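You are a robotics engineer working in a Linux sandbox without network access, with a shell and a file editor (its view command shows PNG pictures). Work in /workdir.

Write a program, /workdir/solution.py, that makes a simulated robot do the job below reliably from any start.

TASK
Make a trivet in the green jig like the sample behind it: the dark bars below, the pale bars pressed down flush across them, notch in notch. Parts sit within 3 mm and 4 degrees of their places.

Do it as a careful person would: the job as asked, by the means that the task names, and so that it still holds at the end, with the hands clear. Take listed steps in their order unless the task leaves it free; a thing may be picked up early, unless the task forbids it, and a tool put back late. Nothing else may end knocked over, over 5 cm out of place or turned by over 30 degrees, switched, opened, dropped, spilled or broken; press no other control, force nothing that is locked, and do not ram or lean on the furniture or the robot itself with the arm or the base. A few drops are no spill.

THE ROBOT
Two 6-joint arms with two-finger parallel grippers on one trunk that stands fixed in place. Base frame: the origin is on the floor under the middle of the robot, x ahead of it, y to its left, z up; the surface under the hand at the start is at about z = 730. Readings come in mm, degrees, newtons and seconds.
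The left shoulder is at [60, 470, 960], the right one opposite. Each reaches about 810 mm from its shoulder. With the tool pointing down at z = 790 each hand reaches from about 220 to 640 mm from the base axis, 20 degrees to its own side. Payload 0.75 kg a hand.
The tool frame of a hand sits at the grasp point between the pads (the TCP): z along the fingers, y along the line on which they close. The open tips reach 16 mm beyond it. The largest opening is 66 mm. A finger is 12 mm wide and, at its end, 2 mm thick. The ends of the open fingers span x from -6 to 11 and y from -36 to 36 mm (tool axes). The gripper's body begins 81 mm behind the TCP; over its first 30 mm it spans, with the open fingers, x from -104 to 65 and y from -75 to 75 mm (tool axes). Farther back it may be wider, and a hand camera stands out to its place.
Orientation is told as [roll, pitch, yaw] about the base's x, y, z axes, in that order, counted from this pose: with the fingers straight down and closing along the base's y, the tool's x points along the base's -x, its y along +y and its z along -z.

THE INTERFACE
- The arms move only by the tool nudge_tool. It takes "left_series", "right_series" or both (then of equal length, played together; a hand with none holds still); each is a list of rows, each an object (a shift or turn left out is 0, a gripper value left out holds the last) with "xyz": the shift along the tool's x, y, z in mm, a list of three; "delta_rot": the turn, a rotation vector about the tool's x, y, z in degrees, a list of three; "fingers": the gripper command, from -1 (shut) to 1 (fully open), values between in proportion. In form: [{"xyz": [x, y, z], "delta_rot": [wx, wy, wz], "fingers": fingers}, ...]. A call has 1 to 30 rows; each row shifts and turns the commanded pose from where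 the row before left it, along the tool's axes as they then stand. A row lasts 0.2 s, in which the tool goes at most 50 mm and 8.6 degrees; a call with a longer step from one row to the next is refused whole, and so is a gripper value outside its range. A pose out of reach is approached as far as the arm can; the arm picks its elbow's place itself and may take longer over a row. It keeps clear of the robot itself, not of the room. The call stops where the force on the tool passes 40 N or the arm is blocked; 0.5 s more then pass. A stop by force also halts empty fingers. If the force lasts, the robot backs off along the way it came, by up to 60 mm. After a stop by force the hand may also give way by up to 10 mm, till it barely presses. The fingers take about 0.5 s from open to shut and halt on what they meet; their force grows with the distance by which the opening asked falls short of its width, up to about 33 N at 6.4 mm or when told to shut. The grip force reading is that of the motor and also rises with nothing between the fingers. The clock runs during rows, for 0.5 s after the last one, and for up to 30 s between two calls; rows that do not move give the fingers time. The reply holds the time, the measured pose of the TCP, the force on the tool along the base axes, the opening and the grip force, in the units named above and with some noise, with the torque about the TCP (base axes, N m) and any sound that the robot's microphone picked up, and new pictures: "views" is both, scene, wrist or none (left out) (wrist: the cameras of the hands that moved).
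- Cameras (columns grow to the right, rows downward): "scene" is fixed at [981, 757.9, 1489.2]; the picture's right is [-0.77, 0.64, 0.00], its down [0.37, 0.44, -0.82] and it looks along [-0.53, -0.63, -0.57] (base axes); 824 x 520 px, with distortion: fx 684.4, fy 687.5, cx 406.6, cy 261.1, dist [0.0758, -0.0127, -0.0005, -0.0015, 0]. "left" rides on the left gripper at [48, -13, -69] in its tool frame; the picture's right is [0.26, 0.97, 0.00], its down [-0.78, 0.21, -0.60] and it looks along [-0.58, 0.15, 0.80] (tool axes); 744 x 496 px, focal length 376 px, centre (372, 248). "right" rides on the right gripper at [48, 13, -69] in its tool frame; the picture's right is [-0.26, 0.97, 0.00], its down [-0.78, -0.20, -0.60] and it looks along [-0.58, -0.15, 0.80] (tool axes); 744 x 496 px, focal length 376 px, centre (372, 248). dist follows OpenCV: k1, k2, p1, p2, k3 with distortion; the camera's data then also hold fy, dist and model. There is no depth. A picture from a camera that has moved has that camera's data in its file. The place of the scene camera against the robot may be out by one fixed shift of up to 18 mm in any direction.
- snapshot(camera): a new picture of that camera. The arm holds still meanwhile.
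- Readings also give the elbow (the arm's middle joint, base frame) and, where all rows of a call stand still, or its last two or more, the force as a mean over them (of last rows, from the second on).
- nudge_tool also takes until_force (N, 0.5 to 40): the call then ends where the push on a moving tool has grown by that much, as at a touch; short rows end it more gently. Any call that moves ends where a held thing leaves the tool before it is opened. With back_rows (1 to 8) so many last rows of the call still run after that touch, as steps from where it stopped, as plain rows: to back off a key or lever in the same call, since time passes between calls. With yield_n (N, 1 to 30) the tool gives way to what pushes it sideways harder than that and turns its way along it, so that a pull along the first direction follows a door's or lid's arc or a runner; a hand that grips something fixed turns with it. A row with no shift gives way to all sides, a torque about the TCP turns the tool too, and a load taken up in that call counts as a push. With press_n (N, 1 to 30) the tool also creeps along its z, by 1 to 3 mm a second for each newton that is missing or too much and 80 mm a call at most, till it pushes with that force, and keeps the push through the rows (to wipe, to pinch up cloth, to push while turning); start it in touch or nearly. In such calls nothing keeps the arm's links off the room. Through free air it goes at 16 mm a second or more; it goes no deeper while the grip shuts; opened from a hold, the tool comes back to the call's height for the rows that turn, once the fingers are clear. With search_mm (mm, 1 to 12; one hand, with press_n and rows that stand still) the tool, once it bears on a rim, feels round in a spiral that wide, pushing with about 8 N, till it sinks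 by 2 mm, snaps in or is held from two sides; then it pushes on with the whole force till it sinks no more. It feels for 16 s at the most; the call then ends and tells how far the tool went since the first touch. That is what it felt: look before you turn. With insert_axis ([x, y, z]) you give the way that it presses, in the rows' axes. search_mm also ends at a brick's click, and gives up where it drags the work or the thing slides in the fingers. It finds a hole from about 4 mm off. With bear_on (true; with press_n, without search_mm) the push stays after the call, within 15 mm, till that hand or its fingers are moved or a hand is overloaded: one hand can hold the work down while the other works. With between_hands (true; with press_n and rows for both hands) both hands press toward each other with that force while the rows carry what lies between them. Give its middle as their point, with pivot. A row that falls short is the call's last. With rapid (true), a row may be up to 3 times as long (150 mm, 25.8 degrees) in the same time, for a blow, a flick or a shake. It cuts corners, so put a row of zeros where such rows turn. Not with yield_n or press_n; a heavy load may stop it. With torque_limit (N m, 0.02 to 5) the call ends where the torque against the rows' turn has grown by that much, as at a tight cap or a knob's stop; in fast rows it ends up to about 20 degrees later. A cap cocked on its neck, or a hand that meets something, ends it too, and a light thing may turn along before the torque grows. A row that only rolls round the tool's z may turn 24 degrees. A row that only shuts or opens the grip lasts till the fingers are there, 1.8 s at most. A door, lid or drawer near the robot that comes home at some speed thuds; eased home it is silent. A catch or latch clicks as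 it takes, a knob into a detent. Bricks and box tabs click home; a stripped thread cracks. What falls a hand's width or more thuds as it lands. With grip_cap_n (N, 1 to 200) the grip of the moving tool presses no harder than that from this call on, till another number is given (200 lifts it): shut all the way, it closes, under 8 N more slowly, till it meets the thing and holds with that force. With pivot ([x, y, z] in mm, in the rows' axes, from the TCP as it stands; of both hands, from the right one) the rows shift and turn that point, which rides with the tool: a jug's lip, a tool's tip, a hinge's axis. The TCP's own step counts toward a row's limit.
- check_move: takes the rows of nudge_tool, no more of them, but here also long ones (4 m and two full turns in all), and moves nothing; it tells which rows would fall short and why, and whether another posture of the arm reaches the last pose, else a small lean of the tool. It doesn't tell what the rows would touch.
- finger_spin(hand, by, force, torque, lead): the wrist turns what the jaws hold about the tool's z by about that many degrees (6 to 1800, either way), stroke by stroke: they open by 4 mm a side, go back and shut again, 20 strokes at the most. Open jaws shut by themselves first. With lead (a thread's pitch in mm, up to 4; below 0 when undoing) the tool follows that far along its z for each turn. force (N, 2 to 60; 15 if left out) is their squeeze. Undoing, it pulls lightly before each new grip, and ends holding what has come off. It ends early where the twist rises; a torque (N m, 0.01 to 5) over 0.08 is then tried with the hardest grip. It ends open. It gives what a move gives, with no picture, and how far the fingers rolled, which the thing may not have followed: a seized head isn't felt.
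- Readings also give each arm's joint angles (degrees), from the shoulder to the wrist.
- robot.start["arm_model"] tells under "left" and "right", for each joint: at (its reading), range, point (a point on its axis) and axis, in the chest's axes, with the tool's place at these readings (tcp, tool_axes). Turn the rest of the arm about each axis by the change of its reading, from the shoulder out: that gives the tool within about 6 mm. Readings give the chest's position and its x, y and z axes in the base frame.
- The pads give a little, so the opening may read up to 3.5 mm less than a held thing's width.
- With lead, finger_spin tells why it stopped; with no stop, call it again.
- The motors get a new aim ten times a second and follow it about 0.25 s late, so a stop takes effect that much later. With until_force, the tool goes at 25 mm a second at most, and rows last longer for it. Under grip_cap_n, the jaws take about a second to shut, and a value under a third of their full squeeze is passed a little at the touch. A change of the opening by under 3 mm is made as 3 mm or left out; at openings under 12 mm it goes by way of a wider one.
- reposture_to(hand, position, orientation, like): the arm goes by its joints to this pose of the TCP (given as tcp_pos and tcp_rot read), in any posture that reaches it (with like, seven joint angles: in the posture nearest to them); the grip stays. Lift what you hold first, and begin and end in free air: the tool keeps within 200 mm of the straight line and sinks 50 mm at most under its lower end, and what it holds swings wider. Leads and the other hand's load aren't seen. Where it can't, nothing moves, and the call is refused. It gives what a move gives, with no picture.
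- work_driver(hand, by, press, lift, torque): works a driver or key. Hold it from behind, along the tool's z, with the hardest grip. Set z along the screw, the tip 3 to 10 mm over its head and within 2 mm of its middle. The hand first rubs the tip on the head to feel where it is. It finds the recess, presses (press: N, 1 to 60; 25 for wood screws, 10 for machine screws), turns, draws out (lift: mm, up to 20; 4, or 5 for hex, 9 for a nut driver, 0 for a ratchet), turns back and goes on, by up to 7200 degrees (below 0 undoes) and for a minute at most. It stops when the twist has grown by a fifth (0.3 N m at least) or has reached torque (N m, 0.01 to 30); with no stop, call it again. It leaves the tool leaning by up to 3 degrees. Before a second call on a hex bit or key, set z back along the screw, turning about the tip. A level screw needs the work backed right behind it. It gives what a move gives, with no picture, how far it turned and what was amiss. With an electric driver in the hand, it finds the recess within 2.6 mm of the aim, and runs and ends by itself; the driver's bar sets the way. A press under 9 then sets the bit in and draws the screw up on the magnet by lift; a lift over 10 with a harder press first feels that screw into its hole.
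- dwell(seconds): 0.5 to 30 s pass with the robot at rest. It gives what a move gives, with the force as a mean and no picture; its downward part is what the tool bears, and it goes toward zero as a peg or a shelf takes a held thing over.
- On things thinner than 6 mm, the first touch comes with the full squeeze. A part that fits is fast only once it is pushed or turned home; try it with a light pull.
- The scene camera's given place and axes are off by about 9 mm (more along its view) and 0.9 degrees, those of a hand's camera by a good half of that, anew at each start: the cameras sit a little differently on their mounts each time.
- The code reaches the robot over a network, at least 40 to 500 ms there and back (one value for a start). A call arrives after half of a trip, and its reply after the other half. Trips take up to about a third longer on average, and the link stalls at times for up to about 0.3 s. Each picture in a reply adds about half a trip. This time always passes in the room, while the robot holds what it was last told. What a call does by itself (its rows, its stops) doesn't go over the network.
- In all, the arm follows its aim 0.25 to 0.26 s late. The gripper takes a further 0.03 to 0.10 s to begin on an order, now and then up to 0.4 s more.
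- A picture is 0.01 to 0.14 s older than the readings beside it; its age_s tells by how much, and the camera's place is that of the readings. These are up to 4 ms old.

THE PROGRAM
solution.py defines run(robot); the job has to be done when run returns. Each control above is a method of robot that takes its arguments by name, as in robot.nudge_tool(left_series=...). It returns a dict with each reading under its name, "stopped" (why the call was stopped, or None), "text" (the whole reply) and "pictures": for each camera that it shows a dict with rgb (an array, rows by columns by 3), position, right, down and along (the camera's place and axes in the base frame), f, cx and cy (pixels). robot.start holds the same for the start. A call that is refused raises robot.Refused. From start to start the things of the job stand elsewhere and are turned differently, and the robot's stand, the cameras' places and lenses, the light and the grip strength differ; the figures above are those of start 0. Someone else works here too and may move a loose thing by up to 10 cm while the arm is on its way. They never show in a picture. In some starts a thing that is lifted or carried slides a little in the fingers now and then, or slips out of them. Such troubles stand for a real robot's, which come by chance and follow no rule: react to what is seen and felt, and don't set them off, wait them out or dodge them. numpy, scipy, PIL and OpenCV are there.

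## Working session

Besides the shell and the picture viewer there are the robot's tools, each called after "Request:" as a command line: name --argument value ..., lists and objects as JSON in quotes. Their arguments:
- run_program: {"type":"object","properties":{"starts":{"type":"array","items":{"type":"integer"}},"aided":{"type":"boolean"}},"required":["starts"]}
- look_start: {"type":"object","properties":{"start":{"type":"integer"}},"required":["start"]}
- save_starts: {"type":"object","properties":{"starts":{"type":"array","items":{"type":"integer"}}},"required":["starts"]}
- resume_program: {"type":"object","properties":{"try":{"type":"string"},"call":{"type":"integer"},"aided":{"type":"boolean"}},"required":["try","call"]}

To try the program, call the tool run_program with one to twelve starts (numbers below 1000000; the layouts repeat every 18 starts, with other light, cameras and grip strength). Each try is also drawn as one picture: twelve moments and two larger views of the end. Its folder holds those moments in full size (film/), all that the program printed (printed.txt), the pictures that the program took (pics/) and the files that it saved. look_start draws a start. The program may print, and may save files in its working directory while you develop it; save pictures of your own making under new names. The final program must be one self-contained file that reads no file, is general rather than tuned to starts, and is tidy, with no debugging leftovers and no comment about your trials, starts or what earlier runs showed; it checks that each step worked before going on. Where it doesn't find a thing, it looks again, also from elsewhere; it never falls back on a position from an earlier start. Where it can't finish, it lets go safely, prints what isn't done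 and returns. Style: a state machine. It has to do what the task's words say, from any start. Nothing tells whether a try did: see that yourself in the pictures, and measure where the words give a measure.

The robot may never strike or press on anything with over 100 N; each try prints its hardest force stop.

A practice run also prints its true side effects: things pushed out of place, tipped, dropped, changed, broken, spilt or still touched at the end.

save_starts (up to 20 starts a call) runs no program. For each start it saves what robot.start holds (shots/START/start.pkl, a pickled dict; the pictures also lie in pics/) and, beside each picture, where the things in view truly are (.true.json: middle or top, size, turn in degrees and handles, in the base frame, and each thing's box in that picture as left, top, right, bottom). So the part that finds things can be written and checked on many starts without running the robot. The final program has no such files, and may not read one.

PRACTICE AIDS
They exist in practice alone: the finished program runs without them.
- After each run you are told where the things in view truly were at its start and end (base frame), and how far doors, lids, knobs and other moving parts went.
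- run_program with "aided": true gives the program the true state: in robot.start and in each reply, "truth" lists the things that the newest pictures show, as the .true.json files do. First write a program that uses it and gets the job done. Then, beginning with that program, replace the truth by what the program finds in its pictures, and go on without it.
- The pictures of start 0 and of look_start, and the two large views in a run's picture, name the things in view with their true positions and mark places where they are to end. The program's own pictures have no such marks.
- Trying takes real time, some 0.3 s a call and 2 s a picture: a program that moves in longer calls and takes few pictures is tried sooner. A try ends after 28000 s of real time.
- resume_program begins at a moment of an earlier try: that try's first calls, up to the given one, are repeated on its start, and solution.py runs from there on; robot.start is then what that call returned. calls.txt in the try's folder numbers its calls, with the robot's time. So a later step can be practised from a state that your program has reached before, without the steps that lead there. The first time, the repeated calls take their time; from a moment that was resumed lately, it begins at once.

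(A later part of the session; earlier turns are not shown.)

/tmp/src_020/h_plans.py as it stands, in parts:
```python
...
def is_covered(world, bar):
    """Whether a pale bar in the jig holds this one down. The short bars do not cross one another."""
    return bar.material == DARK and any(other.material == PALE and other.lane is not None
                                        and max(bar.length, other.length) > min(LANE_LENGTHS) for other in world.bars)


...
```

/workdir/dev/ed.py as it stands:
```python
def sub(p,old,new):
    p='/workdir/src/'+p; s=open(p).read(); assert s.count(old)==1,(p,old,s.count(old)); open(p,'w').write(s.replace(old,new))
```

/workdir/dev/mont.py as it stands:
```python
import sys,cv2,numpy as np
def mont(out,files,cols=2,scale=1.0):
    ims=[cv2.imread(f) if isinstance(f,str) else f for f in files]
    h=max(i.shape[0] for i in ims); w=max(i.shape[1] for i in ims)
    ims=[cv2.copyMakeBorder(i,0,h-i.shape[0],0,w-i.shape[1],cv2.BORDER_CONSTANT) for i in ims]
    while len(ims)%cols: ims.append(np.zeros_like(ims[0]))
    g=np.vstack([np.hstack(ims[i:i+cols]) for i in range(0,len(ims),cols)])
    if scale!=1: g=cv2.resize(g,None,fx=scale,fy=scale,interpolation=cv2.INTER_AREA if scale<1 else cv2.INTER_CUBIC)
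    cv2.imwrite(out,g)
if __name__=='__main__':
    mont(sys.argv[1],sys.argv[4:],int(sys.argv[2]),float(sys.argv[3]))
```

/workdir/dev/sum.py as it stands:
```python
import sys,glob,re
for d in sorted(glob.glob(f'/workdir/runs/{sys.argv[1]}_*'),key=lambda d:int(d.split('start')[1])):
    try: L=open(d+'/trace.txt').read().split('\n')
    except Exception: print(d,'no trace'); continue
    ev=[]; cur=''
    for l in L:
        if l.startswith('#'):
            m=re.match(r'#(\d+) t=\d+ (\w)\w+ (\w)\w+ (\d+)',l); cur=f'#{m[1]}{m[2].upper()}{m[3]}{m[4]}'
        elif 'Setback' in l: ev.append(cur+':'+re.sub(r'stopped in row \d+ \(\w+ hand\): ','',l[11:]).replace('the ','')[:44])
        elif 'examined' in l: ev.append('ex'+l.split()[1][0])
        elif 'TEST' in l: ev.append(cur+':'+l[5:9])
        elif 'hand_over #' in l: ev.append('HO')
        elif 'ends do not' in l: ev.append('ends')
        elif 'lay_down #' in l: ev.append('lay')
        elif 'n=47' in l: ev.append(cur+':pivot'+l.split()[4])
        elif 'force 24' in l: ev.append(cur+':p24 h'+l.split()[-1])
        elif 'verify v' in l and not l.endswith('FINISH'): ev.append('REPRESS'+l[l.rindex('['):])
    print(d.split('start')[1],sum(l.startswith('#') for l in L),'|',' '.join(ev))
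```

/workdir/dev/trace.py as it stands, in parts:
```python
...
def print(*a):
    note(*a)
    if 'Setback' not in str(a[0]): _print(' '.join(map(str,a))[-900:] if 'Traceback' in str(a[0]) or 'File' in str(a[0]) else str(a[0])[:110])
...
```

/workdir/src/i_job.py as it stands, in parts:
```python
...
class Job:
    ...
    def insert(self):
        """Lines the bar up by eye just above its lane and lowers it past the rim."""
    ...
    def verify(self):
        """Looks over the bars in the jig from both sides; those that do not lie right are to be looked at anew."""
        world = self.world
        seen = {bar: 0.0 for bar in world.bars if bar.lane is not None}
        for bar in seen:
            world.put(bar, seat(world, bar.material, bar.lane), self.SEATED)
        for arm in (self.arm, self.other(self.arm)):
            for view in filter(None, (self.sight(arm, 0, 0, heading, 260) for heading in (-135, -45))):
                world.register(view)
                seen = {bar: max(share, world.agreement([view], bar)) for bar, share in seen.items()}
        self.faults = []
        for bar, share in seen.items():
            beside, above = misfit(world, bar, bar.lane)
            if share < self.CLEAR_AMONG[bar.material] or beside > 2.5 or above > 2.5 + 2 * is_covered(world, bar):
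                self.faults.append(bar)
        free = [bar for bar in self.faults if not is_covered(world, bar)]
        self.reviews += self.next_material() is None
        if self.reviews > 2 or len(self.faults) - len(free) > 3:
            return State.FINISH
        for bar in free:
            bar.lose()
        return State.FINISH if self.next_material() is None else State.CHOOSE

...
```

View /workdir/runs/020_start203/v100_verify.jpg

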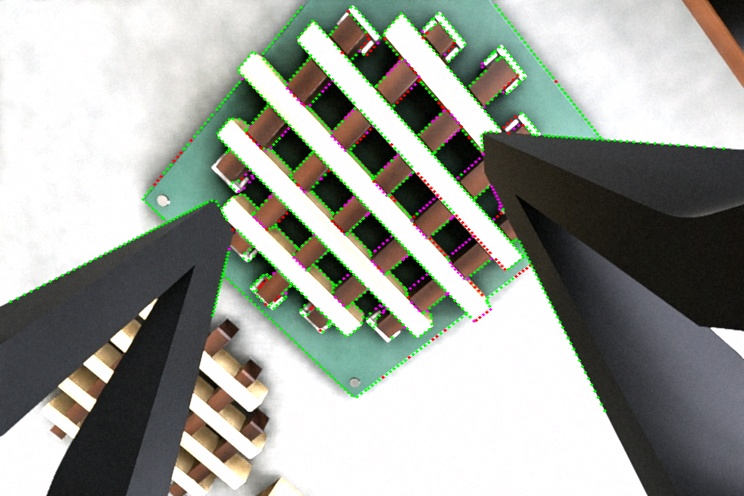

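```bash
cd /workdir; for f in runs/01[47]_*/trace.txt runs/020_*/trace.txt; do grep "verify v" $f | tail -1; done | python3 -c "
import sys,re,collections
D=collections.defaultdict(list)
for l in sys.stdin:
    for n,a,b in re.findall(r\"\('(\w+)', \[([-\d.]+), ([-\d.]+)\]\)\",l): D[n].append((float(a),float(b)))
import numpy as np
for n,v in D.items(): v=np.array(v); print(n,len(v),'beside',np.percentile(v[:,0],[50,95,100]),'above',np.percentile(v[:,1],[0,50,95,100]))
"
```

```text
d124 70 beside [0.2   0.455 0.6  ] above [-0.3    0.5    1.455  2.   ]
d190 70 beside [0.2 0.5 0.6] above [-0.6   1.15  2.1   2.4 ]
d218 35 beside [0.2 0.4 0.4] above [0.   1.1  1.91 2.9 ]
p124 70 beside [0.4 0.6 0.7] above [-0.5    0.5    1.155  1.5  ]
p190 70 beside [0.4 0.7 0.9] above [-0.5    0.5    1.055  1.5  ]
p218 35 beside [0.4  0.76 1.  ] above [0.1  0.4  1.36 3.2 ]
```

```bash
cd /workdir; dev/py - <<'E'
import sys; sys.path.insert(0,'dev')
from ed import sub
sub('i_job.py','''            if share < self.CLEAR_AMONG[bar.material] or beside > 2.5 or above > 2.5 + 2 * is_covered(world, bar):
''','''            felt_flush = is_covered(world, bar) or self.reviews > 0
            if share < self.CLEAR_AMONG[bar.material] or beside > 2.5 or above > 2.5 + 2 * felt_flush:
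''')
E
dev/mk
```

```text
(no output)
```

Request:
run_program --starts '[211,212,213,214,215,216,217,227,229,230,232,233]'

```text
start 211: the program ran to its end; ended at 655 s after 354 calls; force stops 0; side effects: none; picture: runs/021_start211/film.png
truly, at the start (base frame, mm): long trivet bar middle [527.0, 218.0, 739.0], turned 3.0 degrees; medium trivet bar middle [504.0, 177.0, 739.0], turned -3.0 degrees; medium trivet bar middle [433.0, 291.0, 739.0], turned 10.0 degrees; short trivet bar middle [256.0, 223.0, 739.0], turned -95.0 degrees; short trivet bar middle [304.0, 227.0, 739.0], turned -85.0 degrees; long trivet bar middle [494.0, -205.0, 739.0], turned 2.0 degrees; medium trivet bar middle [471.0, -125.0, 739.0], turned 0.0 degrees; medium trivet bar middle [505.0, -262.0, 739.0], turned -10.0 degrees; short trivet bar middle [260.0, -247.0, 739.0], turned -72.0 degrees; short trivet bar middle [358.0, -248.0, 739.0], turned -95.0 degrees; tea light middle [510.0, 497.0, 738.0], turned -90.0 degrees; sample sign middle [690.0, 205.0, 750.0], turned -90.0 degrees; burner cup middle [510.0, 575.0, 739.0], turned -90.0 degrees; fondue pot middle [670.0, 535.0, 765.0], turned 0.0 degrees; sample trivet middle [690.0, 10.0, 739.0], turned -90.0 degrees; fondue fork middle [612.0, 660.0, 818.0], turned -90.0 degrees
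truly, at the end (base frame, mm): long trivet bar middle [420.0, 9.0, 751.0], turned 0.0 degrees; medium trivet bar middle [420.0, 47.0, 751.0], turned 0.0 degrees; medium trivet bar middle [419.0, -29.0, 751.0], turned 0.0 degrees; short trivet bar middle [420.0, -67.0, 751.0], turned 0.0 degrees; short trivet bar middle [420.0, 85.0, 751.0], turned 0.0 degrees; long trivet bar middle [420.0, 10.0, 751.0], turned 90.0 degrees; medium trivet bar middle [458.0, 9.0, 751.0], turned 90.0 degrees; medium trivet bar middle [382.0, 10.0, 751.0], turned 90.0 degrees; short trivet bar middle [495.0, 9.0, 751.0], turned -90.0 degrees; short trivet bar middle [344.0, 10.0, 751.0], turned -90.0 degrees; tea light middle [510.0, 497.0, 738.0], turned -90.0 degrees; burner cup middle [510.0, 575.0, 739.0], turned -90.0 degrees
setbacks 0 calls 355 clock 654.7 real 1153 cpu 51

start 212: the program ran to its end; ended at 771 s after 376 calls; force stops 0; side effects: none; picture: runs/021_start212/film.png
truly, at the start (base frame, mm): long trivet bar middle [512.0, 173.0, 739.0], turned 4.0 degrees; medium trivet bar middle [540.0, 117.0, 739.0], turned 0.0 degrees; medium trivet bar middle [489.0, 211.0, 739.0], turned 0.0 degrees; short trivet bar middle [308.0, 198.0, 739.0], turned -105.0 degrees; short trivet bar middle [366.0, 188.0, 739.0], turned -89.0 degrees; long trivet bar middle [544.0, -241.0, 739.0], turned 1.0 degrees; medium trivet bar middle [528.0, -201.0, 739.0], turned -3.0 degrees; medium trivet bar middle [509.0, -330.0, 739.0], turned 6.0 degrees; short trivet bar middle [319.0, -208.0, 739.0], turned -85.0 degrees; short trivet bar middle [368.0, -266.0, 739.0], turned -104.0 degrees; tea light middle [560.0, 447.0, 738.0], turned -90.0 degrees
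truly, at the end (base frame, mm): long trivet bar middle [469.0, -41.0, 751.0], turned 0.0 degrees; medium trivet bar middle [469.0, -3.0, 751.0], turned 0.0 degrees; medium trivet bar middle [469.0, -79.0, 751.0], turned 180.0 degrees; short trivet bar middle [470.0, 35.0, 751.0], turned 0.0 degrees; short trivet bar middle [470.0, -117.0, 751.0], turned 0.0 degrees; long trivet bar middle [470.0, -40.0, 751.0], turned 90.0 degrees; medium trivet bar middle [508.0, -41.0, 751.0], turned 90.0 degrees; medium trivet bar middle [432.0, -40.0, 751.0], turned 90.0 degrees; short trivet bar middle [545.0, -41.0, 751.0], turned 90.0 degrees; short trivet bar middle [394.0, -40.0, 751.0], turned -90.0 degrees; fondue fork middle [574.0, 610.0, 818.0], turned -90.0 degrees; tea light middle [560.0, 447.0, 738.0], turned -90.0 degrees; burner cup middle [560.0, 525.0, 739.0], turned -90.0 degrees; fondue fork middle [618.0, 610.0, 818.0], turned -90.0 degrees; fondue fork middle [662.0, 610.0, 818.0], turned -90.0 degrees; fork holder middle [640.0, 610.0, 773.0], turned 0.0 degrees
setbacks 0 calls 377 clock 771.3 real 1250 cpu 54

start 213: the program ran to its end; ended at 687 s after 380 calls; force stops 0; side effects: none; picture: runs/021_start213/film.png
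truly, at the start (base frame, mm): long trivet bar middle [506.0, 161.0, 739.0], turned 2.0 degrees; medium trivet bar middle [483.0, 104.0, 739.0], turned 0.0 degrees; medium trivet bar middle [554.0, 250.0, 739.0], turned 23.0 degrees; short trivet bar middle [320.0, 164.0, 739.0], turned -81.0 degrees; short trivet bar middle [360.0, 170.0, 739.0], turned -90.0 degrees; long trivet bar middle [535.0, -256.0, 739.0], turned 0.0 degrees; medium trivet bar middle [486.0, -201.0, 739.0], turned 14.0 degrees; medium trivet bar middle [547.0, -332.0, 739.0], turned -7.0 degrees; short trivet bar middle [310.0, -153.0, 739.0], turned -75.0 degrees; short trivet bar middle [358.0, -293.0, 739.0], turned -96.0 degrees; tea light middle [560.0, 447.0, 738.0], turned -90.0 degrees; burner cup middle [560.0, 525.0, 739.0], turned -90.0 degrees; sample sign middle [740.0, 155.0, 750.0], turned -90.0 degrees; fondue fork middle [574.0, 610.0, 818.0], turned -90.0 degrees; fondue pot middle [720.0, 485.0, 765.0], turned 0.0 degrees
truly, at the end (base frame, mm): long trivet bar middle [470.0, -41.0, 751.0], turned 0.0 degrees; medium trivet bar middle [470.0, -2.0, 751.0], turned 0.0 degrees; medium trivet bar middle [470.0, -79.0, 751.0], turned -180.0 degrees; short trivet bar middle [470.0, 35.0, 751.0], turned 0.0 degrees; short trivet bar middle [470.0, -116.0, 751.0], turned -180.0 degrees; long trivet bar middle [470.0, -40.0, 751.0], turned 90.0 degrees; medium trivet bar middle [432.0, -40.0, 751.0], turned 90.0 degrees; medium trivet bar middle [508.0, -40.0, 751.0], turned 90.0 degrees; short trivet bar middle [394.0, -40.0, 751.0], turned -90.0 degrees; short trivet bar middle [546.0, -41.0, 751.0], turned 90.0 degrees; fondue fork middle [574.0, 610.0, 818.0], turned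 -90.0 degrees; tea light middle [560.0, 447.0, 738.0], turned -90.0 degrees; burner cup middle [560.0, 525.0, 739.0], turned -90.0 degrees; fondue fork middle [618.0, 610.0, 818.0], turned -90.0 degrees; fondue fork middle [662.0, 610.0, 818.0], turned -90.0 degrees; fork holder middle [640.0, 610.0, 773.0], turned 0.0 degrees
setbacks 2 calls 381 clock 686.6 real 1216 cpu 62

start 214: the program ran to its end; ended at 680 s after 387 calls; force stops 0; side effects: none; picture: runs/021_start214/film.png
truly, at the start (base frame, mm): long trivet bar middle [545.0, 163.0, 739.0], turned -3.0 degrees; medium trivet bar middle [568.0, 113.0, 739.0], turned 1.0 degrees; medium trivet bar middle [589.0, 237.0, 739.0], turned -24.0 degrees; short trivet bar middle [340.0, 194.0, 739.0], turned -99.0 degrees; short trivet bar middle [390.0, 161.0, 739.0], turned -96.0 degrees; long trivet bar middle [563.0, -240.0, 739.0], turned -2.0 degrees; medium trivet bar middle [556.0, -181.0, 739.0], turned -1.0 degrees; medium trivet bar middle [555.0, -319.0, 739.0], turned -13.0 degrees; short trivet bar middle [375.0, -232.0, 739.0], turned -95.0 degrees; short trivet bar middle [425.0, -280.0, 739.0], turned -96.0 degrees
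truly, at the end (base frame, mm): long trivet bar middle [519.0, -40.0, 751.0], turned 0.0 degrees; medium trivet bar middle [520.0, -2.0, 751.0], turned 0.0 degrees; medium trivet bar middle [519.0, -78.0, 751.0], turned 0.0 degrees; short trivet bar middle [520.0, -116.0, 751.0], turned -180.0 degrees; short trivet bar middle [520.0, 36.0, 751.0], turned 0.0 degrees; long trivet bar middle [520.0, -40.0, 751.0], turned 90.0 degrees; medium trivet bar middle [558.0, -40.0, 751.0], turned 90.0 degrees; medium trivet bar middle [482.0, -40.0, 751.0], turned 90.0 degrees; short trivet bar middle [444.0, -40.0, 751.0], turned -90.0 degrees; short trivet bar middle [595.0, -40.0, 751.0], turned -90.0 degrees; tea light middle [610.0, 447.0, 738.0], turned -90.0 degrees; fondue fork middle [624.0, 610.0, 818.0], turned -90.0 degrees; burner cup middle [610.0, 525.0, 739.0], turned -90.0 degrees; fondue fork middle [668.0, 610.0, 818.0], turned -90.0 degrees
setbacks 0 calls 388 clock 679.5 real 1241 cpu 58

start 215: the program ran to its end; ended at 1002 s after 496 calls; force stops 0; side effects: none; picture: runs/021_start215/film.png
truly, at the start (base frame, mm): long trivet bar middle [596.0, 210.0, 739.0], turned 5.0 degrees; medium trivet bar middle [578.0, 171.0, 739.0], turned 0.0 degrees; medium trivet bar middle [602.0, 298.0, 739.0], turned 19.0 degrees; short trivet bar middle [351.0, 178.0, 739.0], turned -96.0 degrees; short trivet bar middle [404.0, 229.0, 739.0], turned -96.0 degrees; long trivet bar middle [578.0, -195.0, 739.0], turned 5.0 degrees; medium trivet bar middle [550.0, -134.0, 739.0], turned 0.0 degrees; medium trivet bar middle [564.0, -244.0, 739.0], turned -7.0 degrees; short trivet bar middle [323.0, -181.0, 739.0], turned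 -90.0 degrees; short trivet bar middle [385.0, -204.0, 739.0], turned -115.0 degrees
truly, at the end (base frame, mm): long trivet bar middle [520.0, 10.0, 751.0], turned 0.0 degrees; medium trivet bar middle [520.0, 48.0, 751.0], turned 0.0 degrees; medium trivet bar middle [520.0, -28.0, 751.0], turned 0.0 degrees; short trivet bar middle [520.0, 86.0, 751.0], turned 0.0 degrees; short trivet bar middle [520.0, -66.0, 751.0], turned 0.0 degrees; long trivet bar middle [520.0, 10.0, 751.0], turned 90.0 degrees; medium trivet bar middle [558.0, 10.0, 751.0], turned 90.0 degrees; medium trivet bar middle [482.0, 10.0, 751.0], turned 90.0 degrees; short trivet bar middle [595.0, 10.0, 751.0], turned -90.0 degrees; short trivet bar middle [444.0, 10.0, 751.0], turned 90.0 degrees; tea light middle [610.0, 497.0, 738.0], turned -90.0 degrees; burner cup middle [610.0, 575.0, 739.0], turned -90.0 degrees; fondue fork middle [624.0, 660.0, 818.0], turned -90.0 degrees
setbacks 1 calls 497 clock 1001.9 real 1626 cpu 59

start 216: the program ran to its end; ended at 655 s after 378 calls; force stops 0; side effects: none; picture: runs/021_start216/film.png
truly, at the start (base frame, mm): long trivet bar middle [484.0, 121.0, 739.0], turned -4.0 degrees; medium trivet bar middle [549.0, 51.0, 739.0], turned 0.0 degrees; medium trivet bar middle [523.0, 180.0, 739.0], turned 12.0 degrees; short trivet bar middle [245.0, 53.0, 739.0], turned -95.0 degrees; short trivet bar middle [295.0, 142.0, 739.0], turned -93.0 degrees; long trivet bar middle [478.0, -305.0, 739.0], turned -2.0 degrees; medium trivet bar middle [538.0, -258.0, 739.0], turned 175.0 degrees; medium trivet bar middle [488.0, -369.0, 739.0], turned -2.0 degrees; short trivet bar middle [262.0, -335.0,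 739.0], turned -81.0 degrees; short trivet bar middle [321.0, -344.0, 739.0], turned -101.0 degrees; sample trivet middle [690.0, -90.0, 739.0], turned -90.0 degrees
truly, at the end (base frame, mm): long trivet bar middle [419.0, -90.0, 751.0], turned 180.0 degrees; medium trivet bar middle [420.0, -128.0, 751.0], turned 0.0 degrees; medium trivet bar middle [420.0, -52.0, 751.0], turned 0.0 degrees; short trivet bar middle [420.0, -166.0, 751.0], turned 0.0 degrees; short trivet bar middle [419.0, -14.0, 751.0], turned 180.0 degrees; long trivet bar middle [420.0, -90.0, 751.0], turned 90.0 degrees; medium trivet bar middle [457.0, -91.0, 751.0], turned -90.0 degrees; medium trivet bar middle [382.0, -91.0, 751.0], turned 90.0 degrees; short trivet bar middle [495.0, -91.0, 751.0], turned -90.0 degrees; short trivet bar middle [343.0, -91.0, 751.0], turned -90.0 degrees; fondue fork middle [524.0, 560.0, 818.0], turned -90.0 degrees; tea light middle [510.0, 397.0, 738.0], turned -90.0 degrees; burner cup middle [510.0, 475.0, 739.0], turned -90.0 degrees; fondue fork middle [568.0, 560.0, 818.0], turned -90.0 degrees; fondue fork middle [612.0, 560.0, 818.0], turned -90.0 degrees; fork holder middle [590.0, 560.0, 773.0], turned 0.0 degrees
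setbacks 0 calls 379 clock 655.3 real 1167 cpu 60

start 217: the program ran to its end; ended at 675 s after 390 calls; force stops 0; side effects: none; picture: runs/021_start217/film.png
truly, at the start (base frame, mm): long trivet bar middle [554.0, 111.0, 739.0], turned -1.0 degrees; medium trivet bar middle [524.0, 55.0, 739.0], turned 4.0 degrees; medium trivet bar middle [547.0, 181.0, 739.0], turned -10.0 degrees; short trivet bar middle [297.0, 38.0, 739.0], turned -100.0 degrees; short trivet bar middle [370.0, 160.0, 739.0], turned -90.0 degrees; long trivet bar middle [537.0, -286.0, 739.0], turned -1.0 degrees; medium trivet bar middle [540.0, -236.0, 739.0], turned 4.0 degrees; medium trivet bar middle [594.0, -362.0, 739.0], turned 1.0 degrees; short trivet bar middle [309.0, -245.0, 739.0], turned -78.0 degrees; short trivet bar middle [385.0, -303.0, 739.0], turned 95.0 degrees
truly, at the end (base frame, mm): long trivet bar middle [469.0, -90.0, 751.0], turned 180.0 degrees; medium trivet bar middle [469.0, -52.0, 751.0], turned 0.0 degrees; medium trivet bar middle [469.0, -128.0, 751.0], turned 180.0 degrees; short trivet bar middle [470.0, -167.0, 751.0], turned -180.0 degrees; short trivet bar middle [470.0, -15.0, 751.0], turned -180.0 degrees; long trivet bar middle [470.0, -90.0, 751.0], turned 90.0 degrees; medium trivet bar middle [432.0, -90.0, 751.0], turned 90.0 degrees; medium trivet bar middle [508.0, -90.0, 751.0], turned -90.0 degrees; short trivet bar middle [394.0, -90.0, 751.0], turned -90.0 degrees; short trivet bar middle [545.0, -91.0, 751.0], turned 90.0 degrees; fondue fork middle [574.0, 560.0, 818.0], turned -90.0 degrees; burner cup middle [560.0, 475.0, 739.0], turned -90.0 degrees; tea light middle [560.0, 397.0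, 738.0], turned -90.0 degrees; fondue fork middle [618.0, 560.0, 818.0], turned -90.0 degrees; fork holder middle [640.0, 560.0, 773.0], turned 0.0 degrees
setbacks 0 calls 391 clock 674.7 real 1242 cpu 55

start 227: the program ran to its end; ended at 808 s after 418 calls; force stops 0; side effects: none; picture: runs/021_start227/film.png
truly, at the start (base frame, mm): long trivet bar middle [617.0, 163.0, 739.0], turned -7.0 degrees; medium trivet bar middle [579.0, 94.0, 739.0], turned 0.0 degrees; medium trivet bar middle [556.0, 255.0, 739.0], turned 15.0 degrees; short trivet bar middle [357.0, 189.0, 739.0], turned 71.0 degrees; short trivet bar middle [422.0, 168.0, 739.0], turned -88.0 degrees; long trivet bar middle [608.0, -255.0, 739.0], turned -3.0 degrees; medium trivet bar middle [576.0, -199.0, 739.0], turned 0.0 degrees; medium trivet bar middle [526.0, -340.0, 739.0], turned 0.0 degrees; short trivet bar middle [356.0, -245.0, 739.0], turned -93.0 degrees; short trivet bar middle [399.0, -296.0, 739.0], turned -93.0 degrees; tea light middle [610.0, 447.0, 738.0], turned -90.0 degrees
truly, at the end (base frame, mm): long trivet bar middle [519.0, -41.0, 751.0], turned 0.0 degrees; medium trivet bar middle [519.0, -79.0, 751.0], turned 0.0 degrees; medium trivet bar middle [519.0, -3.0, 751.0], turned 0.0 degrees; short trivet bar middle [520.0, 36.0, 751.0], turned -180.0 degrees; short trivet bar middle [520.0, -116.0, 751.0], turned -180.0 degrees; long trivet bar middle [520.0, -40.0, 751.0], turned 90.0 degrees; medium trivet bar middle [558.0, -40.0, 751.0], turned 90.0 degrees; medium trivet bar middle [482.0, -40.0, 751.0], turned -90.0 degrees; short trivet bar middle [444.0, -40.0, 751.0], turned -90.0 degrees; short trivet bar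 middle [595.0, -41.0, 751.0], turned 90.0 degrees; tea light middle [610.0, 447.0, 738.0], turned -90.0 degrees; burner cup middle [610.0, 525.0, 739.0], turned -90.0 degrees
setbacks 1 calls 419 clock 808.1 real 1371 cpu 65

start 229: the program ran to its end; ended at 679 s after 367 calls; force stops 0; side effects: none; picture: runs/021_start229/film.png
truly, at the start (base frame, mm): long trivet bar middle [527.0, 218.0, 739.0], turned 3.0 degrees; medium trivet bar middle [504.0, 177.0, 739.0], turned -3.0 degrees; medium trivet bar middle [433.0, 291.0, 739.0], turned 10.0 degrees; short trivet bar middle [256.0, 223.0, 739.0], turned -95.0 degrees; short trivet bar middle [304.0, 227.0, 739.0], turned -85.0 degrees; long trivet bar middle [494.0, -205.0, 739.0], turned 2.0 degrees; medium trivet bar middle [471.0, -125.0, 739.0], turned 0.0 degrees; medium trivet bar middle [505.0, -261.0, 739.0], turned -10.0 degrees; short trivet bar middle [260.0, -247.0, 739.0], turned -72.0 degrees; short trivet bar middle [358.0, -247.0, 739.0], turned -95.0 degrees
truly, at the end (base frame, mm): long trivet bar middle [420.0, 10.0, 751.0], turned 0.0 degrees; medium trivet bar middle [420.0, 48.0, 751.0], turned 0.0 degrees; medium trivet bar middle [420.0, -28.0, 751.0], turned 0.0 degrees; short trivet bar middle [420.0, -66.0, 751.0], turned 0.0 degrees; short trivet bar middle [420.0, 86.0, 751.0], turned 0.0 degrees; long trivet bar middle [420.0, 10.0, 751.0], turned 90.0 degrees; medium trivet bar middle [458.0, 10.0, 751.0], turned 90.0 degrees; medium trivet bar middle [382.0, 10.0, 751.0], turned 90.0 degrees; short trivet bar middle [495.0, 9.0, 751.0], turned -90.0 degrees; short trivet bar middle [344.0, 9.0, 751.0], turned -90.0 degrees; tea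 light middle [510.0, 497.0, 738.0], turned -90.0 degrees; burner cup middle [510.0, 575.0, 739.0], turned -90.0 degrees; fondue pot middle [669.0, 535.0, 765.0], turned 0.0 degrees; fork holder middle [590.0, 660.0, 773.0], turned 0.0 degrees
setbacks 0 calls 368 clock 679.2 real 1165 cpu 56

start 230: the program ran to its end; ended at 679 s after 376 calls; force stops 0; side effects: none; picture: runs/021_start230/film.png
truly, at the start (base frame, mm): long trivet bar middle [512.0, 173.0, 739.0], turned 4.0 degrees; medium trivet bar middle [540.0, 117.0, 739.0], turned 0.0 degrees; medium trivet bar middle [489.0, 211.0, 739.0], turned 0.0 degrees; short trivet bar middle [308.0, 198.0, 739.0], turned -105.0 degrees; short trivet bar middle [366.0, 188.0, 739.0], turned -89.0 degrees; long trivet bar middle [544.0, -241.0, 739.0], turned 1.0 degrees; medium trivet bar middle [528.0, -201.0, 739.0], turned -3.0 degrees; medium trivet bar middle [509.0, -330.0, 739.0], turned 6.0 degrees; short trivet bar middle [319.0, -208.0, 739.0], turned -85.0 degrees; short trivet bar middle [368.0, -266.0, 739.0], turned -104.0 degrees; tea light middle [560.0, 447.0, 738.0], turned -90.0 degrees
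truly, at the end (base frame, mm): long trivet bar middle [469.0, -41.0, 751.0], turned 0.0 degrees; medium trivet bar middle [469.0, -3.0, 751.0], turned 0.0 degrees; medium trivet bar middle [469.0, -79.0, 751.0], turned 180.0 degrees; short trivet bar middle [470.0, -116.0, 751.0], turned -180.0 degrees; short trivet bar middle [470.0, 36.0, 751.0], turned 0.0 degrees; long trivet bar middle [470.0, -41.0, 751.0], turned 90.0 degrees; medium trivet bar middle [508.0, -40.0, 751.0], turned 90.0 degrees; medium trivet bar middle [432.0, -41.0, 751.0], turned 90.0 degrees; short trivet bar middle [394.0, -41.0, 751.0], turned -90.0 degrees; short trivet bar middle [545.0, -41.0, 751.0], turned 90.0 degrees; fondue fork middle [574.0, 610.0, 818.0], turned -90.0 degrees; tea light middle [560.0, 447.0, 738.0], turned -90.0 degrees; burner cup middle [560.0, 525.0, 739.0], turned -90.0 degrees; fondue fork middle [618.0, 610.0, 818.0], turned -90.0 degrees; fondue fork middle [662.0, 610.0, 818.0], turned -90.0 degrees; fork holder middle [640.0, 610.0, 773.0], turned 0.0 degrees
setbacks 0 calls 377 clock 679.4 real 1237 cpu 57

start 232: the program ran to its end; ended at 875 s after 466 calls; force stops 0; side effects: none; picture: runs/021_start232/film.png
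truly, at the start (base frame, mm): long trivet bar middle [545.0, 163.0, 739.0], turned -3.0 degrees; medium trivet bar middle [568.0, 113.0, 739.0], turned 1.0 degrees; medium trivet bar middle [589.0, 237.0, 739.0], turned -24.0 degrees; short trivet bar middle [340.0, 194.0, 739.0], turned -99.0 degrees; short trivet bar middle [390.0, 161.0, 739.0], turned -96.0 degrees; long trivet bar middle [563.0, -240.0, 739.0], turned -2.0 degrees; medium trivet bar middle [556.0, -181.0, 739.0], turned -1.0 degrees; medium trivet bar middle [555.0, -319.0, 739.0], turned -13.0 degrees; short trivet bar middle [375.0, -232.0, 739.0], turned -95.0 degrees; short trivet bar middle [425.0, -280.0, 739.0], turned -96.0 degrees
truly, at the end (base frame, mm): long trivet bar middle [519.0, -41.0, 751.0], turned 0.0 degrees; medium trivet bar middle [519.0, -3.0, 751.0], turned 0.0 degrees; medium trivet bar middle [519.0, -79.0, 751.0], turned 0.0 degrees; short trivet bar middle [520.0, -117.0, 751.0], turned 180.0 degrees; short trivet bar middle [520.0, 35.0, 751.0], turned 0.0 degrees; long trivet bar middle [520.0, -40.0, 751.0], turned 90.0 degrees; medium trivet bar middle [558.0, -41.0, 751.0], turned -90.0 degrees; medium trivet bar middle [482.0, -40.0, 751.0], turned 90.0 degrees; short trivet bar middle [444.0, -41.0, 751.0], turned -90.0 degrees; short trivet bar middle [595.0, -41.0, 751.0], turned -90.0 degrees; tea light middle [610.0, 447.0, 738.0], turned -90.0 degrees; fondue fork middle [624.0, 610.0, 818.0], turned -90.0 degrees; burner cup middle [610.0, 525.0, 739.0], turned -90.0 degrees; fondue fork middle [668.0, 610.0, 818.0], turned -90.0 degrees
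setbacks 2 calls 467 clock 874.6 real 1423 cpu 78

start 233: the program ran to its end; ended at 845 s after 431 calls; force stops 0; side effects: none; picture: runs/021_start233/film.png
truly, at the start (base frame, mm): long trivet bar middle [596.0, 210.0, 739.0], turned 5.0 degrees; medium trivet bar middle [578.0, 171.0, 739.0], turned 0.0 degrees; medium trivet bar middle [602.0, 298.0, 739.0], turned 19.0 degrees; short trivet bar middle [351.0, 178.0, 739.0], turned -96.0 degrees; short trivet bar middle [404.0, 229.0, 739.0], turned -96.0 degrees; long trivet bar middle [578.0, -195.0, 739.0], turned 5.0 degrees; medium trivet bar middle [550.0, -134.0, 739.0], turned 0.0 degrees; medium trivet bar middle [564.0, -244.0, 739.0], turned -7.0 degrees; short trivet bar middle [323.0, -181.0, 739.0], turned -90.0 degrees; short trivet bar middle [385.0, -204.0, 739.0], turned -115.0 degrees
truly, at the end (base frame, mm): long trivet bar middle [520.0, 10.0, 751.0], turned 0.0 degrees; medium trivet bar middle [519.0, 48.0, 751.0], turned 0.0 degrees; medium trivet bar middle [520.0, -28.0, 751.0], turned 0.0 degrees; short trivet bar middle [520.0, 86.0, 751.0], turned 0.0 degrees; short trivet bar middle [520.0, -66.0, 751.0], turned 0.0 degrees; long trivet bar middle [520.0, 10.0, 751.0], turned 90.0 degrees; medium trivet bar middle [557.0, 10.0, 751.0], turned 90.0 degrees; medium trivet bar middle [482.0, 10.0, 751.0], turned 90.0 degrees; short trivet bar middle [595.0, 10.0, 751.0], turned -90.0 degrees; short trivet bar middle [443.0, 10.0, 751.0], turned 90.0 degrees; tea light middle [610.0, 497.0, 738.0], turned -90.0 degrees; fondue fork middle [624.0, 660.0, 818.0], turned -90.0 degrees; burner cup middle [610.0, 575.0, 739.0], turned -90.0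 degrees
setbacks 2 calls 432 clock 845.2 real 1385 cpu 78
```

```bash
cd /workdir; dev/py dev/sum.py 021; grep -E "^#|Setback|examined|press_on|inspect [\[(]|straighten|!call|search #" runs/021_start215/trace.txt | cut -c1-150 | tail -62
```

```text
211 11 | ends exT
212 13 | ends exT lay lay
213 12 | lay #161Rd190:CARRY: bar has slipped out #161Rd190:RECOVER: held thing left tool; commanded pos exT
214 11 | lay
215 11 | lay #193Rp124:PUSH_IN: bar did not go down #193Rp124:p24 h2.3 #193Rp124:p24 h6.0 #193Rp124:p24 h2.7 #312Rp218:p24 h2.3 #312Rp218:p24 h4.0 #312Rp218:p24 h6.1 #312Rp218:p24 h3.0 #312Rp218:p24 h1.3 #424Lp124:p24 h1.5 #424Lp124:p24 h4.6 #424Lp124:p24 h-0.5
216 12 | lay lay
217 13 | lay lay lay
227 13 | exT lay lay #329Rp190:PUSH_IN: bar did not go down
229 11 | ends exT
230 12 | lay ends exT
232 15 | lay #299Rp190:GRASP: held thing left tool; commanded pose  exT #311Rp190:RELEASE: bar has slipped out exT HO lay lay
233 14 | exT lay #202Rp124:CARRY: held thing left tool; commanded pose  exT #213Rp124:CARRY: held thing left tool; commanded pose  exT lay
   search #18 -> CHOOSE
#18 t=0 left dark 124 mm bar [352.6 179.1 739. ] -> 4 cost 0.1 tilt -0 off -20 roll 0 lean 0
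   inspect [ 0.3 -0.7] [-1.  0. -1.] -> PRESS
   press_on left lean 1 d124 force 17 h 0.4
   press_on left lean 18 d124 force 17 h -0.3
#51 t=148 left dark 190 mm bar [579.7 167.5 739. ] -> 3 cost 0.8 tilt -14 off -17 roll 0 lean 0
   inspect [0.3 0.3] [-0.  0. -1.] -> PRESS
   press_on left lean 0 d190 force 17 h -0.2
   press_on left lean 24 d190 force 17 h -0.4
#85 t=201 left dark 218 mm bar [599.  206.6 739. ] -> 2 cost 1.7 tilt 24 off 14 roll 0 lean 0
   inspect [ 0.2 -0.6] [-0. -0. -1.] -> PRESS
   press_on left lean 9 d218 force 17 h -0.5
   press_on left lean 30 d218 force 17 h -0.3
#116 t=256 left dark 190 mm bar [605.7 294.9 739. ] -> 1 cost 4.1 tilt 32 off 50 roll 0 lean 0
   inspect [0.1 0.1] [-0. -0. -1.] -> PRESS
   press_on left lean 17 d190 force 17 h -0.5
   press_on left lean 43 d190 force 17 h -0.1
#146 t=308 left dark 124 mm bar [406.3 226.8 739. ] -> [348. -36.] cost 4.6 tilt -0 off -20 roll 0 lean 0
   inspect ('table', True) [ 0.  0. 90.] -> CHOOSE
#162 t=338 right dark 124 mm bar [348.3 -35.5 739. ] -> 0 cost 0.5 tilt 14 off -23 roll 0 lean 0
   inspect [ 0.4 -0. ] [-0. -0. -1.] -> PRESS
   press_on right lean 1 d124 force 17 h -0.3
   press_on right lean 18 d124 force 17 h -0.2
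#193 t=397 right pale 124 mm bar [ 382.1 -207.2  739. ] -> 0 cost 0.5 tilt 14 off -22 roll 0 lean 0
Setback in PUSH_IN: the bar did not go down
   inspect [1.3 5. ] [-1.  0. 89.] -> PRESS
   press_on right lean 1 p124 force 17 h 2.8
   press_on right lean 17 p124 force 17 h 2.0
   press_on right lean 17 p124 force 24 h 2.3
   press_on right lean 9 p124 force 24 h 6.0
   press_on right lean 0 p124 force 24 h 2.7
   press_on right lean 0 p124 force 17 h 2.6
   press_on right lean 18 p124 force 17 h 2.5
#277 t=536 right pale 190 mm bar [ 560.5 -249.8  739. ] -> 1 cost 0.8 tilt -14 off -17 roll 0 lean 0
   inspect [1.1 7.3] [ 2. -1. 89.] -> PRESS
   press_on right lean 0 p190 force 17 h 1.0
   press_on left lean 0 p190 force 17 h 0.9
#312 t=601 right pale 218 mm bar [ 576.1 -200.4  739. ] -> 2 cost 2.4 tilt 14 off 54 roll 0 lean 0
   inspect [1.1 5.9] [-1.  0. 89.] -> PRESS
   press_on right lean 9 p218 force 17 h 1.2
   press_on left lean 9 p218 force 17 h 1.6
   press_on right lean 10 p218 force 24 h 2.3
   press_on right lean 19 p218 force 24 h 4.0
   press_on right lean 25 p218 force 24 h 6.1
   press_on right lean 31 p218 force 24 h 3.0
   press_on left lean 10 p218 force 24 h 1.3
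   press_on right lean 9 p218 force 17 h 2.6
   press_on left lean 9 p218 force 17 h 1.3
#390 t=769 right pale 190 mm bar [ 548.8 -138.7  739. ] -> 3 cost 4.8 tilt 32 off 52 roll 0 lean 0
   inspect [0.5 8.7] [-1.  1. 89.] -> PRESS
   press_on right lean 18 p190 force 17 h 0.7
   press_on left lean 17 p190 force 17 h 0.7
#424 t=843 left pale 124 mm bar [ 320.3 -183.4  739. ] -> 4 cost 14.6 tilt 39 off 50 roll 0 lean -8
   inspect [0.9 4.8] [-0.  0. 89.] -> PRESS
   press_on left lean 30 p124 force 17 h 1.8
   press_on right lean 30 p124 force 17 h 1.8
   press_on right lean 32 p124 force 24 h 1.5
   press_on right lean 43 p124 force 24 h 4.6
   press_on left lean 31 p124 force 24 h -0.5
   press_on left lean 30 p124 force 17 h -0.2
   press_on right lean 31 p124 force 17 h -0.8
```

```bash
cd /workdir; awk '/^#193/,/^#277/' runs/021_start215/trace.txt | cut -c1-130 | grep -v "fit v" | sed -n 8,100p; tail -5 runs/021_start215/trace.txt | cut -c1-400
```

```text
     hover #204 along 1.9 across -0.8/-1.2 h 40.3/37.0
     creep #205 along 1.3 across -0.7/-1.2 h 27.7/26.0
     creep #206 along -0.5 across 0.1/-0.3 h 23.6/22.5
     creep #207 along -1.0 across 0.3/-0.0 h 14.2/13.9
     creep #208 along -1.2 across 0.8/0.7 h 8.2/8.1
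     push #209 along -1.0 across 0.6/0.5 h 7.5/7.8 F [ 8.3  9.9 12.6] 5
     creep #210 along -1.0 across 0.8/0.5 h 7.6/7.8
     push #211 along -1.1 across 0.8/0.6 h 7.6/8.0 F [ 7.3 11.1 12.5] 5
     creep #212 along -0.8 across 0.5/-0.0 h 7.9/8.1
     push #213 along -0.7 across 0.2/-0.4 h 7.8/8.2 F [ -9.  -10.7   9.7] 5
     creep #214 along -6.1 across 1.0/0.5 h 7.6/10.2
     push #215 along -6.6 across 0.6/0.3 h 7.4/9.1 F [-4.7 -7.7 12.2] 5
     push #216 along -6.2 across 0.5/0.0 h 5.4/6.8 F [-0.3 -1.8 17.4] 10
   stopped in push_in the bar did not go down
Setback in PUSH_IN: the bar did not go down
   recover #217 -> CARRY
     hover #219 along -1.5 across 1.3/0.9 h 42.7/41.0
     hover #220 along 0.5 across -1.6/-1.3 h 37.9/35.5
     creep #221 along -0.2 across -0.9/-1.0 h 29.9/28.6
     creep #222 along 0.2 across 1.2/1.1 h 19.7/19.8
     creep #223 along -0.7 across 0.2/0.0 h 19.7/19.6
     creep #224 along -0.4 across 0.8/0.7 h 13.7/13.8
     creep #225 along -0.0 across 0.5/0.7 h 9.8/9.9
     push #226 along 0.7 across 0.4/0.1 h 8.3/8.5 F [ 3.3  6.8 10.7] 5
     creep #227 along -0.6 across 0.9/0.6 h 10.8/10.9
     creep #228 along -0.9 across 0.8/0.5 h 11.2/11.3
     creep #229 along -0.2 across 0.9/0.4 h 9.3/9.3
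     push #230 along 0.4 across 1.0/0.4 h 8.7/8.2 F [-3.9 -3.3  9.8] 5
     creep #231 along 0.6 across 0.7/0.2 h 8.5/8.3
     push #232 along 1.2 across 0.6/0.2 h 6.2/6.7 F [-9.2 -8.4  8.9] 5
     push #233 along 1.6 across 0.8/0.3 h 4.0/4.7 F [ 5.3  9.9 12. ] 10
     push #234 along 1.6 across 0.9/0.4 h 4.0/5.1 F [-4.1 -4.1 -1. ] 0
   inspect [1.3 5. ] [-1.  0. 89.] -> PRESS
     hover #239 [442.8 -30.1 782.2] [2.2 1.9 2.4]
     creep #240 [443.8 -29.9 771.9] [-10.1 -13.    1.6]
     push #241 [442.4 -32.2 762.8] [-7.7 -7.8 19.4]
   press_on right lean 1 p124 force 17 h 2.8
     hover #245 [445.9  51.5 785.9] [0.9 1.6 3.4]
     creep #246 [445.7  51.4 774.8] [-2.9 -3.3  1.5]
     creep #247 [443.   46.6 765.1] [ -9.3 -13.3   2.4]
     creep #248 [445.   50.  764.2] [ -7.2 -12.8   6.4]
     push #249 [443.9  49.3 763.3] [ 1.3  2.7 19.9]
   press_on right lean 17 p124 force 17 h 2.0
     hover #251 [444.7  47.6 773.7] [10.6 14.9 -4.6]
     creep #252 [444.8  51.2 775.1] [ -7.9 -12.5   1.5]
     creep #253 [445.8  49.6 772.8] [-4.9 -6.4  2.7]
     push #254 [440.9  44.6 763.5] [-2.5 -5.7 23.4]
   press_on right lean 17 p124 force 24 h 2.3
     hover #256 [441.6  13.5 776.8] [ 9.2 13.5 -4.4]
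     creep #257 [445.6  10.9 776.1] [-10.4 -11.7   1.2]
     creep #258 [444.1  12.6 775.5] [-1.7 -1.1  2.7]
     creep #259 [442.8  12.  771.2] [-5.1 -5.8  2.2]
     push #260 [441.8  10.7 766.6] [-4.4 -8.4 25.1]
   press_on right lean 9 p124 force 24 h 6.0
     hover #262 [438.4 -31.9 776.1] [ 2.3  2.7 -4.5]
     creep #263 [444.8 -29.9 772.5] [-10.7 -13.1   1.7]
     push #264 [443.6 -32.4 762.7] [-6.5 -7.  26. ]
   press_on right lean 0 p124 force 24 h 2.7
     hover #266 [444.1 -29.6 776.6] [11.8 14.8 -3.8]
     creep #267 [444.7 -28.9 775.4] [-6.4 -7.7  1.4]
     creep #268 [443.7 -30.6 772.3] [-1.6 -2.4  1.8]
     push #269 [442.2 -33.6 762.6] [ 1.7  2.8 25.3]
   press_on right lean 0 p124 force 17 h 2.6
     hover #273 [444.1  49.7 781.2] [1.  2.7 2.5]
     creep #274 [444.6  48.5 770.8] [-5.9 -7.8  2.5]
     push #275 [443.8  46.2 763.7] [-4.5 -7.5 20.2]
   press_on right lean 18 p124 force 17 h 2.5
   press #277 -> CHOOSE
#277 t=536 right pale 190 mm bar [ 560.5 -249.8  739. ] -> 1 cost 0.8 tilt -14 off -17 roll 0 lean 0
   press #490 -> CHOOSE
   verify v89 [('d124', [0.2, 0.1]), ('d190', [0.4, 0.3]), ('d218', [0.4, 0.4]), ('d190', [0.3, 0.2]), ('d124', [0.2, 0.2]), ('p124', [0.4, 0.6]), ('p190', [0.3, 0.4]), ('p218', [0.5, 0.4]), ('p190', [0.3, 0.5]), ('p124', [0.3, 0.3])] [] -> FINISH
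   calib [ 1.2 -0.2 -0.1 -1.8 -0.8  0.3] [ 0.   0.2 -0.5  0.2 -0.1  0. ] [ 0.   1.5 -1.3  0.1  0.8  0. ] [-1.]
   calib [-2.4 -0.8  0.4  4.4  2.4 -1. ] [ 0.   0.4 -0.4 -0.2 -0.1  0. ] [-0.2 -0.9  0.4  0.9 -0.1 -0.6] [-1.]
   finish #496 -> DONE
```

```bash
cd /workdir; d=runs/021_start215; awk '/^#193/,/^#390/' $d/trace.txt | grep -E "fit v|^#|Setback" | cut -c1-60; 
```

```text
#193 t=397 right pale 124 mm bar [ 382.1 -207.2  739. ] -> 0
   fit v50 approach n=2 0.98  bar [-0.2  0.1  0. ] [ 0.   0.
   fit v51 approach n=2 0.93  bar [-0. -0.  0.] [0. 0. 0.] t
   fit v52 carry n=3 0.89  bar [ 0.2 -0.   0.6] [ 0.1 -0.6 -
   fit v53 insert n=3 0.97  bar [ 0.3  0.  -0.1] [-0.2 -0.  
   fit v54 insert n=2 0.96  bar [ 0.2  0.  -0.2] [-0.1  0.1 
   fit v55 insert n=2 0.97  bar [ 0.2  0.  -0.1] [-0.  0. -0
Setback in PUSH_IN: the bar did not go down
   fit v56 carry n=3 0.94  bar [ 0.6  0.  -2.1] [-0.2  1.3  
   fit v57 insert n=2 0.94  bar [ 0.2  0.  -0. ] [ 0.  -0.1 
   fit v58 insert n=2 0.91  bar [0.1 0.  0. ] [-0.  -0.1 -0.
   fit v59 insert n=2 0.88  bar [ 0.1  0.  -0. ] [-0.  -0.1 
   fit v60 inspect n=6 0.89  bar [-0.8  0.   4.5] [-0.5 -0.5
#277 t=536 right pale 190 mm bar [ 560.5 -249.8  739. ] -> 1
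   fit v61 approach n=2 0.98  bar [-0.1 -0.4  0. ] [0.  0.  
   fit v62 approach n=2 0.98  bar [-0.1  0.2  0. ] [ 0. -0. 
   fit v63 carry n=3 0.92  bar [-0.1 -0.2 -0.6] [ 0.4 -1.1  
   fit v64 insert n=3 0.88  bar [ 0.1  0.  -0.2] [-0.   0.1 
   fit v65 insert n=3 0.84  bar [ 0.1  0.  -0.2] [-0.  0.  0
   fit v66 insert n=3 0.84  bar [ 0.1  0.  -0.1] [-0.  0.  0
   fit v67 inspect n=6 0.86  bar [-0.3  0.6  5. ] [ 1.4  1.6
#312 t=601 right pale 218 mm bar [ 576.1 -200.4  739. ] -> 2
   fit v68 approach n=2 0.98  bar [-0.1  0.4  0. ] [ 0.  -0.
   fit v69 approach n=2 0.93  bar [ 0.  -0.1  0. ] [-0.  -0.
   fit v70 carry n=3 0.91  bar [-0.  -0.3 -0.1] [-0.7  0.6 -
   fit v71 insert n=3 0.95  bar [ 0.2  0.1 -0.1] [-0.2  0.1 
   fit v72 insert n=3 0.93  bar [ 0.1  0.  -0.2] [-0.   0.1 
   fit v73 insert n=2 0.92  bar [ 0.1  0.  -0.2] [0. 0. 0.] 
   fit v74 inspect n=6 0.96  bar [-0.7 -0.   5.5] [-0.2 -0.6
#390 t=769 right pale 190 mm bar [ 548.8 -138.7  739. ] -> 3
```

```bash
cd /workdir; d=runs/021_start215; dev/py dev/mont.py pics/m.png 2 1.0 $d/v055* $d/v056* $d/v060* $d/v065* $d/v067* $d/v073*
```

```text
(no output)
```

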